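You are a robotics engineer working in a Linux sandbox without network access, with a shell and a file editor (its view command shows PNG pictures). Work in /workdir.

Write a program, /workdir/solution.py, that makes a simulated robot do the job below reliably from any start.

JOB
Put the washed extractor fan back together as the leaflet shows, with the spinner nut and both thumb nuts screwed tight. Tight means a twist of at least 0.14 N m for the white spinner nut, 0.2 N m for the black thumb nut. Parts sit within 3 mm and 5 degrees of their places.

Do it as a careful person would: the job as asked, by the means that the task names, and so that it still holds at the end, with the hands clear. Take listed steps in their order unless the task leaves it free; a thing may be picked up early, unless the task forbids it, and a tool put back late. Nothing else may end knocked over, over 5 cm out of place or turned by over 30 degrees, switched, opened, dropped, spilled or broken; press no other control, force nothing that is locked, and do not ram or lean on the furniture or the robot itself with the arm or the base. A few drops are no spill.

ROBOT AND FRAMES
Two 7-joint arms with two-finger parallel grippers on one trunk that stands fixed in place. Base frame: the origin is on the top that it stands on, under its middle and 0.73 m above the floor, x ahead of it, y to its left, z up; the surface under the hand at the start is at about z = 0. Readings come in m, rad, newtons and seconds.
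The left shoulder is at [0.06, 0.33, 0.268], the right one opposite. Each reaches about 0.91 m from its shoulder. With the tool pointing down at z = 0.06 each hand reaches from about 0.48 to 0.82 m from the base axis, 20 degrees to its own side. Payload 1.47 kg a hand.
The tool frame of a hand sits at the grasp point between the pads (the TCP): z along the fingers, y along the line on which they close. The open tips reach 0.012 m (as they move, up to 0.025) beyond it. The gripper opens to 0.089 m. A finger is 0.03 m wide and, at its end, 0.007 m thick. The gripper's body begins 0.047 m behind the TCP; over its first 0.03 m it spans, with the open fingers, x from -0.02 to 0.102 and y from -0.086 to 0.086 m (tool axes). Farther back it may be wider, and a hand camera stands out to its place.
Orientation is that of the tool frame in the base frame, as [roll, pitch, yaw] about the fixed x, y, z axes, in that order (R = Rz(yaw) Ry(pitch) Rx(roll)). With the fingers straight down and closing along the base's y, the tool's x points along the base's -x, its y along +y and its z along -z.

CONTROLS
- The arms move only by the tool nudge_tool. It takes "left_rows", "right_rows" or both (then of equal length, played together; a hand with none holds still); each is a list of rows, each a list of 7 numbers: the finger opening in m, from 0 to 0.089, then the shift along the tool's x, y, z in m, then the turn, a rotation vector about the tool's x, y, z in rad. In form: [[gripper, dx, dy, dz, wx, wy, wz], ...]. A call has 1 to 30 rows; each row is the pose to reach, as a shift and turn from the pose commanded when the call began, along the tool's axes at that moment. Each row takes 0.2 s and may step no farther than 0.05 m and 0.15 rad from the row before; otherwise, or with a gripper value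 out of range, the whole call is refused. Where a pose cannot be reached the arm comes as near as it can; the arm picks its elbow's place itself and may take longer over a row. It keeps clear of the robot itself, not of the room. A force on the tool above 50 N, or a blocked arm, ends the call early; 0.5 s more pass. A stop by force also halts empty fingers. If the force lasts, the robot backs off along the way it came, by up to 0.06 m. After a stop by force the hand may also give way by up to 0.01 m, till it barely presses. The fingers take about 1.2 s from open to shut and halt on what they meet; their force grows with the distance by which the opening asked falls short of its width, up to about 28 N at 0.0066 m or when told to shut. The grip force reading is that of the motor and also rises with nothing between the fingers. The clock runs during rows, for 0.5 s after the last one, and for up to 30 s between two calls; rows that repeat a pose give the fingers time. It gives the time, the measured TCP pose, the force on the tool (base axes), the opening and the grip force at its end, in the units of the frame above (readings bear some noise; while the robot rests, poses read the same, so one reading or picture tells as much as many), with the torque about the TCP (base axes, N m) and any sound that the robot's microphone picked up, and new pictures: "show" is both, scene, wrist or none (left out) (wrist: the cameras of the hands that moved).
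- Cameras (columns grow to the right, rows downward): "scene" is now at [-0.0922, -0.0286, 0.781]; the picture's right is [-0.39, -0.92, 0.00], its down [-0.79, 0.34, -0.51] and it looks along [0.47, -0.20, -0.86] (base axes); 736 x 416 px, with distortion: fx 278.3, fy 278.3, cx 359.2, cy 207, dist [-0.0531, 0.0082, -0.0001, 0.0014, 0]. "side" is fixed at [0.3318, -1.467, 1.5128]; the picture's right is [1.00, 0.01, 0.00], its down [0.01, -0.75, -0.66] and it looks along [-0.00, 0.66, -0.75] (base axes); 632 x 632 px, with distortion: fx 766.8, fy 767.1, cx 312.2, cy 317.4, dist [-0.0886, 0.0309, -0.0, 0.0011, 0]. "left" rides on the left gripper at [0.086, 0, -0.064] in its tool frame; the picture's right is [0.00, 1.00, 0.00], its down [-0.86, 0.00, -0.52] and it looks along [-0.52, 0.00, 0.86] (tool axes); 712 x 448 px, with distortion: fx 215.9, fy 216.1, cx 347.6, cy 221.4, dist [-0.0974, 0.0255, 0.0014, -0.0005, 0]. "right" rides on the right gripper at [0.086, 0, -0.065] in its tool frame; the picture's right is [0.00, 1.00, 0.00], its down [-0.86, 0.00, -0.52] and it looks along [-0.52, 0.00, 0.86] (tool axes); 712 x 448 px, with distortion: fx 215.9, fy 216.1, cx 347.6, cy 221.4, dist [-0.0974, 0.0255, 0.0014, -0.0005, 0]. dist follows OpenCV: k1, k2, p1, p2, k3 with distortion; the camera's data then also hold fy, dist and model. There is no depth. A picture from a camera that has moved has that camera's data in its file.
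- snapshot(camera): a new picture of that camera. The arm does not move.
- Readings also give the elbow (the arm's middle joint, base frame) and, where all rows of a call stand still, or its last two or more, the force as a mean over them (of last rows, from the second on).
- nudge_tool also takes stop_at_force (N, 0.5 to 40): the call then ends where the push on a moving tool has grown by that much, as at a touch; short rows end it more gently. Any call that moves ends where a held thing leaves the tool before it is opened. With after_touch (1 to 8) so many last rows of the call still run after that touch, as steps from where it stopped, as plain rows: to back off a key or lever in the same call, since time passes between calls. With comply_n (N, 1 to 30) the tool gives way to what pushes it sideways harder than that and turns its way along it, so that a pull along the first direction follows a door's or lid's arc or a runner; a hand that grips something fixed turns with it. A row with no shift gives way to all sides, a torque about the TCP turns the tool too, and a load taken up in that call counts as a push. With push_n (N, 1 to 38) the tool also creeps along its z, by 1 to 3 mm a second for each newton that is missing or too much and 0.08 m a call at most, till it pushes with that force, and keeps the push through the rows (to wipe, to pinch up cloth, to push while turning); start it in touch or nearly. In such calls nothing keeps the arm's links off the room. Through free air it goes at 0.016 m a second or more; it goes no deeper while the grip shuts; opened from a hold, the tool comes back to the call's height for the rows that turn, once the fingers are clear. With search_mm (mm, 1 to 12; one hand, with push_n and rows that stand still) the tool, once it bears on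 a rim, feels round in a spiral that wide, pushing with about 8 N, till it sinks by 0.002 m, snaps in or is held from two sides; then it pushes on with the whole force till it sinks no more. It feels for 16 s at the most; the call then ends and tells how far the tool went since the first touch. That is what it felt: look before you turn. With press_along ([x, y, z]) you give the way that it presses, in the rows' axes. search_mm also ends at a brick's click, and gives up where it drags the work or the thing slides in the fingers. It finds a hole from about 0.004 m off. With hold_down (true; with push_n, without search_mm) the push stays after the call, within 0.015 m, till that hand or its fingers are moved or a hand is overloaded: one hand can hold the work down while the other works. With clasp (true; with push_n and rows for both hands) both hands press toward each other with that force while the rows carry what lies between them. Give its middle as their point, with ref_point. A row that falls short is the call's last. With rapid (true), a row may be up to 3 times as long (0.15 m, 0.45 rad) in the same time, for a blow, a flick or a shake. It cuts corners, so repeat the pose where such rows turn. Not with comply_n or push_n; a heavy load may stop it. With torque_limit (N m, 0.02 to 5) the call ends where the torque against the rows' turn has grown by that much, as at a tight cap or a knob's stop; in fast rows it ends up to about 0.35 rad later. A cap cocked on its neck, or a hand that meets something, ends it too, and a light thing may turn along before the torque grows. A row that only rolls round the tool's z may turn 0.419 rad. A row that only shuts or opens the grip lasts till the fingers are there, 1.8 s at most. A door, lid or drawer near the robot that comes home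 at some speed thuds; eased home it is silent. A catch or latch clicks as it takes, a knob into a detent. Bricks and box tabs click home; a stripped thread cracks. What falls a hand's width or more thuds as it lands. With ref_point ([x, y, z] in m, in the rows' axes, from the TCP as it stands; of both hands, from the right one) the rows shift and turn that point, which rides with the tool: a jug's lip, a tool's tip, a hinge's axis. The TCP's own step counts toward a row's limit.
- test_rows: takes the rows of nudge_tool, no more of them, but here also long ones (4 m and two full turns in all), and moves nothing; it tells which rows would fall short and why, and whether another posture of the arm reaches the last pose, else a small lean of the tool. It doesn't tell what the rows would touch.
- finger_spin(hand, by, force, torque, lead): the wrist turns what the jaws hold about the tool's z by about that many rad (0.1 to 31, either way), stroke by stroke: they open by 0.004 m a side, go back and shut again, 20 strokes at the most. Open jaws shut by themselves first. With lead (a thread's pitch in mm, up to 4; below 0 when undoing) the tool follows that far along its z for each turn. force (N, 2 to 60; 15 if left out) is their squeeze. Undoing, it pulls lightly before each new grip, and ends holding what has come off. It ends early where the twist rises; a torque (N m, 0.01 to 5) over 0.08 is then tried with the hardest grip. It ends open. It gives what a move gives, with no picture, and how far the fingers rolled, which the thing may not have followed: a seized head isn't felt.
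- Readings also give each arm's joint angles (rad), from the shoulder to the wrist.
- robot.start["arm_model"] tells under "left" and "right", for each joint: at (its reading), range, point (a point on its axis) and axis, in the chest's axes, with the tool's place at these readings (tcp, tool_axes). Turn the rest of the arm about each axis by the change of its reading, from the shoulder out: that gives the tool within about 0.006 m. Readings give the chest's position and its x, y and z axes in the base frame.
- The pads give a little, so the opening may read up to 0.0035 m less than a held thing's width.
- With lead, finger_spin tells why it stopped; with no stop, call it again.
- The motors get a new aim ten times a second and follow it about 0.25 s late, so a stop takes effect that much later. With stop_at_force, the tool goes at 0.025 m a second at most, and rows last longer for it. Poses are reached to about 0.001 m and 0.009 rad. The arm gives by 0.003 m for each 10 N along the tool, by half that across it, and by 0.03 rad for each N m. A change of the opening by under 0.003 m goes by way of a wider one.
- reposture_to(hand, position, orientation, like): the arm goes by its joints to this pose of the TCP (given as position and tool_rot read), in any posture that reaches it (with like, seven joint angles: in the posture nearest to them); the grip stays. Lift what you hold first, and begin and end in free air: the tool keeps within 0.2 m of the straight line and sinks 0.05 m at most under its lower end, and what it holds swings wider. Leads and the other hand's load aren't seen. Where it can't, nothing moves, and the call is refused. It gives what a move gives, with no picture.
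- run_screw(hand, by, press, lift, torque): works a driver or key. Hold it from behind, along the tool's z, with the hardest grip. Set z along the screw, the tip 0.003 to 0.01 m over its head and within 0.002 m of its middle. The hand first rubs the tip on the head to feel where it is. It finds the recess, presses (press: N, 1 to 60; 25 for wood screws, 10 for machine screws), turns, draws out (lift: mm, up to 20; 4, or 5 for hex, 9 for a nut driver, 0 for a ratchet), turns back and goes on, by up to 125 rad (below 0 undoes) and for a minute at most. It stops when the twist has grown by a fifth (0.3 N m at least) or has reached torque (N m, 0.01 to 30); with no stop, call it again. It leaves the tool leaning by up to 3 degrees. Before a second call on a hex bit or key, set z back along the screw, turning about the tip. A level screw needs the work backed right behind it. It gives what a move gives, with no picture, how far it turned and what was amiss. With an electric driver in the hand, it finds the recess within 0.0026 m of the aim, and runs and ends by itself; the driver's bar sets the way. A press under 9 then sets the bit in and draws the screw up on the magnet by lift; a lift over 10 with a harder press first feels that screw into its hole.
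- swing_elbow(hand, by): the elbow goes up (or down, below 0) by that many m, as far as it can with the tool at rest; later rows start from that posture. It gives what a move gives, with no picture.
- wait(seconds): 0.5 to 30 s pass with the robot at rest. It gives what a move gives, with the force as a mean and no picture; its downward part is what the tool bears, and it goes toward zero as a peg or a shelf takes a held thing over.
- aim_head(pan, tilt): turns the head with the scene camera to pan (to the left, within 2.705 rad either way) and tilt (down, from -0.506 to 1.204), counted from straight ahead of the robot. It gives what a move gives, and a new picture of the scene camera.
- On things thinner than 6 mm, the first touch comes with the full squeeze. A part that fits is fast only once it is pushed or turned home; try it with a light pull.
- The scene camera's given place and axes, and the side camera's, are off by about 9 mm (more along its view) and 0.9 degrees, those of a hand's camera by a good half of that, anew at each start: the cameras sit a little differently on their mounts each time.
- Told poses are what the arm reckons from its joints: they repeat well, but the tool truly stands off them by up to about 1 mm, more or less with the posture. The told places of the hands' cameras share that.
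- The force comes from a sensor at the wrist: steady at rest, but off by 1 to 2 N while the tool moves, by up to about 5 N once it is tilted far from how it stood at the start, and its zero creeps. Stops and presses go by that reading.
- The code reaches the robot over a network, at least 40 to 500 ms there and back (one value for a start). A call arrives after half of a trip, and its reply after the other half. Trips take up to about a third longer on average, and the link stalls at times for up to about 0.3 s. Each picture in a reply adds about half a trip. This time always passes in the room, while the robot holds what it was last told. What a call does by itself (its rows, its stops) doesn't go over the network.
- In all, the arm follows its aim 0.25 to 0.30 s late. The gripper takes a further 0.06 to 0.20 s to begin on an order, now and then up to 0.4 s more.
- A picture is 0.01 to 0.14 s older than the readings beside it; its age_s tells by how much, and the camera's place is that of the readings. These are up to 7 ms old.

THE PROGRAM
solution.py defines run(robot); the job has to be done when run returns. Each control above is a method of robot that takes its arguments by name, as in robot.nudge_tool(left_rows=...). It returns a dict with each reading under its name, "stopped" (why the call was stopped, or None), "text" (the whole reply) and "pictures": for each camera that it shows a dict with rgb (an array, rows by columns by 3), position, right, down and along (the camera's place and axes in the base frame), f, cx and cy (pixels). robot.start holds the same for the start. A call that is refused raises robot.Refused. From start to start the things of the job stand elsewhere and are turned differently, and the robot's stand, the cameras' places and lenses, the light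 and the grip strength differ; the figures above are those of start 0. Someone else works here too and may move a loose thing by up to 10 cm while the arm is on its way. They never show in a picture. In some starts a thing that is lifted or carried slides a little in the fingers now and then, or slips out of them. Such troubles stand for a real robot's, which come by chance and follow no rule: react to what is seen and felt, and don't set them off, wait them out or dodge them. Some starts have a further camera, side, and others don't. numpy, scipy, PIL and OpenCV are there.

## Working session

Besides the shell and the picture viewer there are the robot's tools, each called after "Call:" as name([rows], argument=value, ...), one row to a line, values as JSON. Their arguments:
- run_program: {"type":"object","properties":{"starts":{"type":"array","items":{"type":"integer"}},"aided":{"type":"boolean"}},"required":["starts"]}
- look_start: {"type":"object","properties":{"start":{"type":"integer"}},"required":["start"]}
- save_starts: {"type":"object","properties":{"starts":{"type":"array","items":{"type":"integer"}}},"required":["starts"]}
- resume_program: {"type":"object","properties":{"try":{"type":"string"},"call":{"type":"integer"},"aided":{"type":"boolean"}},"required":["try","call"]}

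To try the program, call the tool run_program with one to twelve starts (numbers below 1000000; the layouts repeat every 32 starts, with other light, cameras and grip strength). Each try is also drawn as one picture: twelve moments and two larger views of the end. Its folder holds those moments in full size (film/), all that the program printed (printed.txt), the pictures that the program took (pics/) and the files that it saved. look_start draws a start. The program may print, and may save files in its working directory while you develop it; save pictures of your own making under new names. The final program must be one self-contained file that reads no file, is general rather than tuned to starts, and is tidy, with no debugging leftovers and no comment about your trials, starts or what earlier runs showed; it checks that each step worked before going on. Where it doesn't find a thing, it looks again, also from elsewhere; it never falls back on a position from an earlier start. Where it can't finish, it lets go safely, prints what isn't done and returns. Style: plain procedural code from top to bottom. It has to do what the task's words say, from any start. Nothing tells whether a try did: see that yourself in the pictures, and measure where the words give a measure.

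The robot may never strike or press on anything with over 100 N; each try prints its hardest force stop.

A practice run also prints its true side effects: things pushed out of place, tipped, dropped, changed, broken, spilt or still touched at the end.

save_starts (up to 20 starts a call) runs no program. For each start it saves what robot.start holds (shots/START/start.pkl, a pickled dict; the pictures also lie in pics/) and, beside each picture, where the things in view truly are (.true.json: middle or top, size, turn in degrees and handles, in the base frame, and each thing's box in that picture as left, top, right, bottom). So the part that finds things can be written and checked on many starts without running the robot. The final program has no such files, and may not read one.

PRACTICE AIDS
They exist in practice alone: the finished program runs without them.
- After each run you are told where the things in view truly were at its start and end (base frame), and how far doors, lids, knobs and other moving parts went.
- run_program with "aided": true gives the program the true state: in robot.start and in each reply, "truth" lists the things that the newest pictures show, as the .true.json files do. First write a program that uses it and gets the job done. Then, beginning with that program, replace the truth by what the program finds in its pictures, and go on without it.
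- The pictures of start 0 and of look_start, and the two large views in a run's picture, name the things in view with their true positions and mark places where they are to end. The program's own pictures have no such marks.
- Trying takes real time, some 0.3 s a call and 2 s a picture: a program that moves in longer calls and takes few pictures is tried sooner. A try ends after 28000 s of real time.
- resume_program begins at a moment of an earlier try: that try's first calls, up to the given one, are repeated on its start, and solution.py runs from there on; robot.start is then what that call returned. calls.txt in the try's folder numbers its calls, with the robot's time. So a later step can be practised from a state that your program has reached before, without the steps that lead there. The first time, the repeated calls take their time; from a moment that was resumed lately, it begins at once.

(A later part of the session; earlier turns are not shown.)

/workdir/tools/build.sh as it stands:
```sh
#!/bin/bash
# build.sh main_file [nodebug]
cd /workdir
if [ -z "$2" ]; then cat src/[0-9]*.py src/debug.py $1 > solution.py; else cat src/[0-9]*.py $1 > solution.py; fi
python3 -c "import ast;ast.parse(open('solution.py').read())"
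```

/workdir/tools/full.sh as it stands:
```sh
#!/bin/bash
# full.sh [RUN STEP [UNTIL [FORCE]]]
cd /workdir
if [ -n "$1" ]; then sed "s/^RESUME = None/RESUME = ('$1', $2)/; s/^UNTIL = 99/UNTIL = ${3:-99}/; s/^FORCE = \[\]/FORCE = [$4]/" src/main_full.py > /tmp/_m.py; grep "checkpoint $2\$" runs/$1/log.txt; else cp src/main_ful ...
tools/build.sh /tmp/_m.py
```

```bash
cd /workdir && cat src/50_grasp.py src/debug.py
```

```text
# ------------------------------------------------------------------ grasping

FAILED = []   # tool poses at which a grasp went wrong


def finger_points(gap):
    reach = gap / 2 + np.array([0.0, 0.004, 0.008])
    return grid(np.linspace(-0.015, 0.015, 7), np.r_[reach, -reach], TIP - np.array([0.0, 0.005, 0.010, 0.015]))


def body_points(gap):
    """Points on the hand's hull behind the finger tips."""
    return np.vstack([
        grid([-0.015, 0.015], [gap / 2 + extra, -gap / 2 - extra], [z])
        for extra, z in ((0.013, 0.017), (0.013, -0.008), (0.03, -0.02), (0.045, -0.04), (0.045, -0.06))]
        + [grid([-0.022, 0.022], np.linspace(-0.05, 0.05, 5), [-0.047, -0.075]),
           grid([-0.04, 0.04], [-0.03, 0, 0.03], [-0.08])])


CAMERA_POINTS = grid([0.07, 0.085, 0.102], np.linspace(-0.045, 0.045, 5), [-0.054])


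def clearance(points):
    """How far points stay from the fan, the tray's rim and rack, the head's pole and the arms' feet."""
    boxes = [(FAN.pose, (0, 0), (RIM_OUTER, RIM_OUTER), 0, RIM_TOP),
             (FAN.pose, (POCKET_X, 0), (0.018, 0.045), POCKET_BOTTOM, FAN.pocket_top),
             (np.eye(4), (-0.02, 0), (0.097, 0.027), 0, 0.105), (np.eye(4), (-0.03, 0), (0.055, 0.025), 0, 0.5)]
    if FAN.top > RIM_TOP:
        boxes.append((FAN.pose, (0, 0), (0.114, 0.116), 0, FAN.top))
    room = np.inf
    for side, foot in zip((1, -1), ARM_FOOT.values()):
        boxes += [(FAN.pose, (0, side * STUD_Y), (0.012, 0.012), 0, STUD_TOP),
                  (TRAY.pose, (side * (TRAY_HALF[0] - 0.003), 0), (0.003, TRAY_HALF[1]), 0, TRAY_TOP),
                  (TRAY.pose, (0, side * (TRAY_HALF[1] - 0.003)), (TRAY_HALF[0], 0.003), 0, TRAY_TOP),
                  (TRAY.pose, (-0.040, -0.079 + side * 0.081), (0.082, 0.005), 0, 0.012),
                  (shift(*foot), (-0.07, 0), (0.03, 0.03), 0, 0.04)]
        outside = np.c_[np.linalg.norm(points[:, :2] - foot, axis=1) - FLANGE_RADIUS, points[:, 2] - FLANGE_TOP]
        room = min(room, np.linalg.norm(np.maximum(outside, 0), axis=1).min())
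    poses, middles, halves, bottoms, tops = (np.array(column) for column in zip(*boxes))
    local = (points - poses[:, None, :3, 3]) @ poses[:, :3, :3]
    level = np.maximum(abs(local[..., :2] - middles[:, None]) - halves[:, None], 0)
    upward = np.maximum(np.maximum(local[..., 2] - tops[:, None], bottoms[:, None] - local[..., 2]), 0)
    return min(room, np.sqrt((level ** 2).sum(2) + upward ** 2).min())


def column_room(hand, points):
    """How far points stay outside the space that an arm keeps free around its own column."""
    offsets = points - [ARM_FOOT[hand][0] + 0.017, ARM_FOOT[hand][1], 0.051]
    return np.linalg.norm(np.minimum(offsets, [np.inf, np.inf, 0]), axis=1).min() - 0.066


def clutter_map(view, middle, z, own=0.0):
    """A function that tells how busy the picture is at given places; bare table or tray gives zero."""
    step, half = 0.002, 0.2
    colours, seen, places = plan_view(view, middle, half, z, step)
    shades = cv2.GaussianBlur(np.log(np.maximum(colours, 0) + 25), (0, 0), 0.7)
    busy = np.clip((np.hypot(*np.gradient(shades, axis=(0, 1))).max(2) - 0.035) / 0.1, 0, 1)
    busy[~seen] = 0.3
    busy[np.linalg.norm(places[..., :2] - middle, axis=2) < own] = 0
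    busy = cv2.GaussianBlur(cv2.dilate(busy, np.ones((3, 3))), (0, 0), 1.0)

    def at(points):
        cells = np.clip(np.round((points[:, :2] - middle + half) / step).astype(int), 0, len(busy) - 1)
        return busy[cells[:, 0], cells[:, 1]]
    return at


def hold_of(part, slide=0.0, lean=0.0):
    """The tool's pose in the part's axes; leaning, the fingers grip with their lower corner."""
    x, y, z = part.tips
    corner = 0.015 * np.sin(lean)
    tips = shift(x + slide - corner, y, max(z, min(z, part.ledge + 0.002) + abs(corner)))
    return tips @ turn(y=lean) @ DOWN @ shift(z=-TIP)


def elbow_room(hand, tool):
    """How much nearer the wrist could come to the shoulder before the elbow is folded up."""
    x, y, z = apply(np.linalg.inv(tool), [*ARM_FOOT[hand], SHOULDER_HEIGHT])
    return np.hypot(max(np.hypot(x, y) - 0.076, 0), z + 0.247) - 0.135


def backed_off(part, tool, distance):
    """A pose on the way to or from a part: along the fingers for a round one, else straight above."""
    return tool @ shift(z=-distance) if part.turns > 2 else shift(z=distance) @ tool


def hand_cost(part, tool, clutter):
    """How cramped the hand is at a part and on its way there; infinite where the hand or the arm has no room."""
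    hand, hover = part.hand, backed_off(part, tool, HOVER)
    elbow = min(elbow_room(hand, tool), elbow_room(hand, hover))
    if abs(twist_of(hand, tool)) > 2.8 or elbow < -0.02:
        return np.inf
    fingers, camera = apply(tool, finger_points(part.opening)), apply(tool, CAMERA_POINTS)
    hull = np.vstack([apply(pose, np.vstack([body_points(part.opening), CAMERA_POINTS])) for pose in (tool, hover)])
    column = column_room(hand, np.vstack([fingers, hull]))
    if column < 0 or camera[:, 2].min() < 0.018:
        return np.inf
    room = min(clearance(fingers), clearance(hull) - 0.001, column + 0.002)
    if room < 0.0005:
        return np.inf
    failed = sum(np.exp(-np.linalg.norm(as_step(np.linalg.inv(other) @ tool) * [50, 50, 50, 3, 3, 3]))
                 for other in FAILED)
    return (clutter(fingers).mean() + 0.3 * clutter(fingers).max() + clutter(camera[camera[:, 2] < 0.042]).sum() / 15
            + failed + 0.0015 / min(room, 0.02) + 15 * max(0.012 - elbow, 0) + 30 * max(-elbow, 0)
            + 0.02 * abs(twist_of(hand, tool) - SIDE[hand]))


def first_in_reach(robot, part, options):
    """Of (cost, pose, hold) options, the cheapest that the arm reaches."""
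    options = sorted((option for option in options if option[0] < np.inf), key=lambda option: option[0])
    for _, pose, hold in options[:60]:
        if within_reach(robot, part.hand, backed_off(part, pose @ hold, HOVER), pose @ hold):
            dbg("  choice", round(_, 2), mm(pose), mm6(np.linalg.inv(DOWN) @ hold), [o[0] for o in options].index(_), "of", len(options))
            return pose, hold
    raise Trouble("no hold is within reach")


def plan_grasp(robot, part, pose, view):
    """The part's pose, turned to suit the hand, and the hold on it."""
    own = 0.0 if part.fallen else part.width / 2 + 0.005 if part.turns > 2 or part.upset else 0.1
    clutter = clutter_map(view, pose[:2, 3], pose[2, 3] + 0.008, own)
    ways = [(pose @ turn(z=2 * np.pi * k / part.turns), 0.0) for k in range(part.turns)]
    options = []
    for turned, flip in ways + [(pose, np.pi)] * (part.turns == 1):
        for slide, lean in part.holds:
            hold = hold_of(part, slide, lean) @ turn(z=flip)
            cost = hand_cost(part, turned @ hold, clutter)
            odd = lean - part.holds[0][1]
            cost += 8 * abs(slide) + 0.2 * (odd != 0) + 0.3 * abs(odd) + 0.1 * (odd > 0)
            cost += 70 * max(slide * lean, 0) * (part.turns > 2 and not part.upset)   # has only the part's upper edge
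            options.append((cost, turned, hold))
    return first_in_reach(robot, part, options)


def holding(hand):
    return ARM[hand]["gap"] == 0 and gap_of(hand) > 0.0012 and LAST[hand + "_grip_force"] > 8


def held_part():
    return next((ARM[hand]["part"] for hand in HANDS if holding(hand)), None)


def expect_held(part):
    if not holding(part.hand):
        raise Trouble(f"the {part.name} slipped out of the fingers")


def close_on(robot, part, pose, hold):
    """Shuts the fingers on a part and notes how it lies in them; tells whether they have it."""
    hand = part.hand
    grip(robot, hand, 0.0)
    dbg("  shut", status(hand))
    slip = as_step(np.linalg.inv(tool_of(hand)) @ pose @ hold)
    ARM[hand].update(part=part, gauged=False, held=from_step(slip * [1, 0, 1, 0, 1, 0]) @ np.linalg.inv(hold))
    least = 0.003 if part.fallen else max(part.width - 0.005, 0.4 * part.width)   # a fallen slat may snap round
    return holding(hand) and least < gap_of(hand) < part.width + 0.003


def take(robot, part, pose, hold):
    """Comes down on a part from close by, grips it and lifts it."""
    hand, tool = part.hand, pose @ hold
    play(robot, hand, line(ARM[hand]["aim"], backed_off(part, tool, 0.032)), part.opening)
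    unloaded = LAST[hand + "_ft_force"][2]
    if part.release < part.opening:   # narrow the fingers once they are astride, to pass the neighbours
        feel_to(robot, hand, backed_off(part, tool, 0.011))
        grip(robot, hand, part.release)
    dip = min(pose[2, 3] - floor_under(pose[:2, 3]) + 0.003, 0.006) * part.fallen   # grips it as low as there is room
    feel_to(robot, hand, shift(z=-dip) @ tool)
    low, fault = ARM[hand]["aim"], None
    if tool_of(hand)[2, 3] - tool[2, 3] > part.slack:
        fault = "did not get down beside"
    elif not close_on(robot, part, pose, hold):
        fault = "did not close on"
    else:
        play(robot, hand, [backed_off(part, low, 0.010)])
        dbg("  load", round(unloaded - LAST[hand + "_ft_force"][2], 1))
        if unloaded - LAST[hand + "_ft_force"][2] > part.weight + 2.0:
            feel_to(robot, hand, low, 8.0)
            fault = "caught more than"
    if fault:
        dbg("  fault", fault, status(hand), went()[:200])
        grip(robot, hand, part.release)
    hover = backed_off(part, low, HOVER)
    play(robot, hand, line(ARM[hand]["aim"], hover, 0.02) + way_up(hand, hover, TRAVEL_HEIGHT, 0.02))
    if fault:
        raise Trouble(f"the fingers {fault} the {part.name}")


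def pick(robot, part, pose, view):
    """Has a close look at a part that was seen in a view, and takes it."""
    grip(robot, part.hand, part.opening)
    pose, hold = plan_grasp(robot, part, pose, view)
    FAILED.append(pose @ hold)
    go(robot, part.hand, backed_off(part, pose @ hold, HOVER))
    views = [view, look(robot, part.hand)]
    pose, share = refine(views, part.outline, pose, part.leeway, (8, 5, 3, 1.5, 1.5))
    dbg("  hover", mm(pose), round(share, 2), "truth", tr(part.name, pose))
    if share < (0.2 if part.upset else 0.3 if part.fallen else 0.4) or not -0.006 < pose[2, 3] < 0.04:
        raise Trouble(f"the {part.name} is no longer where it was")
    level = at_rest(part, pose)
    if abs(level[2, 3] - pose[2, 3]) < (0.003 if part.leeway == FREE else 0.006) and pose[2, 2] > np.cos(0.025):
        pose = refine(views, part.outline, level, np.multiply(part.leeway, (1, 1, 0, 0, 0, 1)), (2, 1.5))[0]
    ARM[part.hand]["source"] = pose
    take(robot, part, pose, hold)
    FAILED.clear()
    expect_held(part)
    TAKEN.append(pose)


def badly_held(part):
    """Whether a part is held upset, a round one leaning, or a slat that was taken by its edges has snapped round."""
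    if part.fallen:
        return gap_of(part.hand) < 0.012
    return part.upset or part.turns > 2 and ARM[part.hand]["held"][2, 2] > -0.998


def bare_spot(robot, part, hold):
    """A pose for a held part on a bare spot of the tray, or of the table beside it, where the hand has room."""
    hand = part.hand
    angle, _ = bearing(hand, tool_of(hand)[:3, 3])
    spans = np.outer(np.maximum(abs(part.rough[:, :2]).max(0) + 0.01, 0.036), np.linspace(-1, 1, 11))
    options = []
    for view in SURVEYS[hand]:
        middle = camera_of(view)[:2, 3]
        clutter = clutter_map(view, middle, 0.004)
        for place in middle + grid(np.arange(-0.14, 0.15, 0.02), np.arange(-0.14, 0.15, 0.02), [0])[:, :2]:
            azimuth, radius = bearing(hand, place)
            beyond_tray = (apply(np.linalg.inv(TRAY.pose), [*place, 0])[:2] * [1, -1] - TRAY_HALF > [0.07, -0.02]).any()
            if not 0.23 < radius < 0.45 or place[0] < 0.05 or beyond_tray:
                continue
            cramped = max(0.3 - np.linalg.norm(place - FAN.pose[:2, 3]), 0) + max(0.28 - np.linalg.norm(place), 0)
            for yaw in (azimuth, azimuth + 1.2, azimuth - 1.2):
                pose = upright(*place, floor_under(place), yaw)
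                around = apply(pose, grid(*spans, [0.0]))
                if clearance(around) > 0.008:
                    options.append((3 * clutter(around).mean() + 0.03 * abs(azimuth - angle) + 1.5 * cramped
                                    + hand_cost(part, pose @ hold, clutter), pose, hold))
    try:
        return first_in_reach(robot, part, options)[0]
    except Trouble:
        return ARM[hand]["source"]


def set_down(robot, hand):
    """Puts a held part back; a badly held one goes to a bare spot, where a slat or an upset part is tipped over."""
    part = ARM[hand]["part"]
    hold = turn(x=0.45 * (part.fallen and badly_held(part))) @ np.linalg.inv(ARM[hand]["held"])
    if part.upset:
        hold = hold_of(part, 0.0, np.copysign(0.55, hold[0, 0]))
    pose = bare_spot(robot, part, hold) if badly_held(part) else ARM[hand]["source"]
    go(robot, hand, shift(z=0.03) @ pose @ hold)
    feel_to(robot, hand, shift(z=0.0 if part.upset else -0.004) @ pose @ hold, 3.0)
    dbg("  set down", mm(tool_of(hand) @ ARM[hand]["held"]), status(hand))
    grip(robot, hand, min(part.release, gap_of(hand) + 0.01))
    play(robot, hand, [ARM[hand]["aim"] @ shift(z=-0.004 * k) for k in range(1, 4)])
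    rise(robot, hand)
    HINTS[part.name].append(pose)


def pass_to_left(robot, part):
    """Hands a slat that the right hand holds by its edges to the left one, which takes it by its faces."""
    held, hold = ARM["right"]["held"], hold_of(PASSED_SLAT)
    beside_fan = FAN.pose[1, 3] - np.copysign(0.21, FAN.pose[1, 3])
    go(robot, "right", shift(0.33, beside_fan, 0.18) @ turn(x=np.pi / 4) @ np.linalg.inv(held))
    expect_held(part)
    if badly_held(part):
        raise Trouble("the slat has turned over in the fingers")
    pose = tool_of("right") @ held @ turn(x=-np.pi / 2) @ shift(0, -0.002, -SLAT_TOP / 2)
    go(robot, "left", pose @ hold @ shift(z=-0.06), 0.028)
    dbg("  passing", status("left"), status("right"), look(robot, "left") and "", tr("slat", pose), mm(pose))
    if not feel_to(robot, "left", pose @ hold):
        close_on(robot, PASSED_SLAT, pose, hold)
    passed = holding("left") and gap_of("left") < 0.013   # a slat that is held askew comes straight once it is let go
    ARM["left"]["source"] = upright(0.33, beside_fan, TRAY_FLOOR)
    leaving = "right" if passed else "left"
    grip(robot, leaving, 0.028)
    play(robot, leaving, line(ARM[leaving]["aim"], ARM[leaving]["aim"] @ shift(z=-0.08)))
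    dbg("  passed", passed, status("left"), status("right"))
    park(robot, leaving)
    if not holding("left"):
        raise Trouble("the left hand did not get hold of the slat")


def fetch(robot, part):
    """Finds a loose part and picks it up, with the other hand out of the way."""
    for hand in HANDS:
        if hand != part.hand or hand not in MOUNT:
            park(robot, hand)
    if part.hand not in MOUNT:
        calibrate(robot, part.hand)
    kind, pose, view = locate(robot, part)
    HINTS[part.name].append(pose)
    pick(robot, kind, pose, view)


import pickle as _pk, time as _tm, copy as _cp
np.set_printoptions(suppress=True, linewidth=200)
_views = []
_look = look
def look(robot, hand):
    v = _look(robot, hand)
    _views.append({**{k: x for k, x in v.items() if k != 'image'}, 'mount': MOUNT.get(hand, np.eye(4)).copy(), 't': LAST['time_s'], 'tag': _tag[0], 'call': _count[0]})
    _pk.dump(_views, open('views.pkl', 'wb'))
    return v
_tag = ['']
_count = [0]
_truth = {}
_log = open('log.txt', 'w')
def dbg(*a):
    print(f"[{LAST.get('time_s', 0):.0f} c{_count[0]} v{len(_views) - 1}]", *a, file=_log, flush=True)
def mm(T):
    return np.round(np.r_[T[:3, 3] * 1000, np.degrees(yaw_of(T))], 1)
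def mm6(T):
    s = as_step(T)
    return np.round(np.r_[s[:3] * 1000, np.degrees(s[3:])], 1)
def truth(name):
    return [t for t in _truth.get('now', []) if name in t['name']]
def status(hand):
    return (f"{mm(tool_of(hand))} F{np.round(LAST[hand + '_ft_force'], 1)} M{np.round(LAST[hand + '_moment'], 2)} "
            f"gap {gap_of(hand) * 1000:.1f} grip {LAST[hand + '_grip_force']} stop {str(LAST.get('stopped'))[:60]}")
class _Proxy:
    def __init__(self, robot):
        self._r = robot; self.start = robot.start; self.Refused = robot.Refused
        self._calls = open('calls_full.txt', 'w')
        _truth['now'] = robot.start.get('truth', [])
    def __getattr__(self, name):
        def call(**kw):
            try:
                out = getattr(self._r, name)(**kw)
            except self.Refused as e:
                print(_count[0], name, 'REFUSED', e, kw, file=self._calls, flush=True); raise
            _count[0] += 1
            if out.get('truth'): _truth['now'] = out['truth']
            short = {k: (f'{len(v)} rows, last {np.round(v[-1], 4)}' if k.endswith('_rows') else v) for k, v in kw.items()}
            print('##', _count[0], name, short, '\n', out.get('text', '') if name != 'snapshot' else '', file=self._calls, flush=True)
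            return out
        return call
def checkpoint(name, **more):
    _pk.dump({'MOUNT': MOUNT, 'ARM': ARM, 'JOB': globals().get('JOB', {}), 'FAN': vars(FAN), 'TAKEN': TAKEN, 'TRAY': TRAY.pose, 'HINTS': HINTS, 'SURVEYS': {h: [{**v, 'image': v['image'].astype(np.float16)} for v in vs] for h, vs in SURVEYS.items()}, 'count': _count[0], 'LAST': {k: v for k, v in LAST.items() if k != 'pictures'}, **more}, open(f'ck_{name}.pkl', 'wb'))
    dbg('checkpoint', name)
def restore(robot, path):
    import glob
    s = _pk.load(open(glob.glob('/workdir/runs/' + path + '.pkl')[0], 'rb'))
    MOUNT.update({h: m for h, m in s['MOUNT'].items() if not np.array_equal(m, np.eye(4))}); ARM.update({h: {'gauged': False, **a} for h, a in s['ARM'].items()}); globals().setdefault('JOB', {}).update(s['JOB']); _count[0] = s['count']
    vars(FAN).update(s['FAN']); TAKEN.extend(s['TAKEN']); SURVEYS.update({h: [{**v, 'image': v['image'].astype(np.float32)} for v in vs] for h, vs in s['SURVEYS'].items()})
    LAST.update(s['LAST']); LAST.update(robot.start); HINTS.update(s.get('HINTS', {}))
    if 'TRAY' in s: TRAY.pose = s['TRAY']
    elif 'right' in SURVEYS: track_tray(SURVEYS['right'])
    return s
def tr(name, pose=None):
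    key = {'spinner nut': 'spinner', 'clamp bar': 'bar', 'thumb nut': 'thumb', 'oil trap': 'oil'}.get(name, name)
    T = truth(key)
    if pose is not None and T: T = [min(T, key=lambda t: np.linalg.norm(np.array(t['centre']) - pose[:3, 3]))]
    return [([round(c * 1000) for c in t['centre'][:2]], [round(c * 1000) for c in t['foot_top_z']], t['yaw'] + 90, t['tilt']) for t in T]
def went():
    skip = ('time_s', 'left_', 'right_', 'chest', 'head pan', 'right joints', 'left joints')
    return ' | '.join(l for l in LAST['text'].split('\n') if not l.startswith(skip))
def force_drop(robot, offset, height, push, yaw=0.0, lean=0.0):
    hand = held_part().hand
    pose = shift(*offset, height) @ ARM[hand]['source'] @ turn(z=yaw) @ turn(x=lean)
    go(robot, hand, pose @ np.linalg.inv(ARM[hand]['held']))
    grip(robot, hand, 0.05); play(robot, hand, [shift(z=0.006) @ ARM[hand]['aim']])
    play(robot, hand, line(ARM[hand]['aim'], ARM[hand]['aim'] @ shift(y=push), 0.04)); rise(robot, hand)
    dbg('FORCED DROP', look(robot, hand) and '', tr(ARM[hand]['part'].name, pose))
def kind_of(part):
    return 'kind%d' % ([id(k) for k in DROPPED.get(part.name, [])] + [id(part)]).index(id(part)) if part.fallen or part.upset else ''
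```

```bash
cd /workdir && diff -r src src_041 -x solution_tidy.py && echo "src same" ; tools/full.sh && wc -l solution.py && df -h /workdir | tail -1
```

```text
src same
1620 solution.py
/dev/vda        252G   30G   52G  37% /
```

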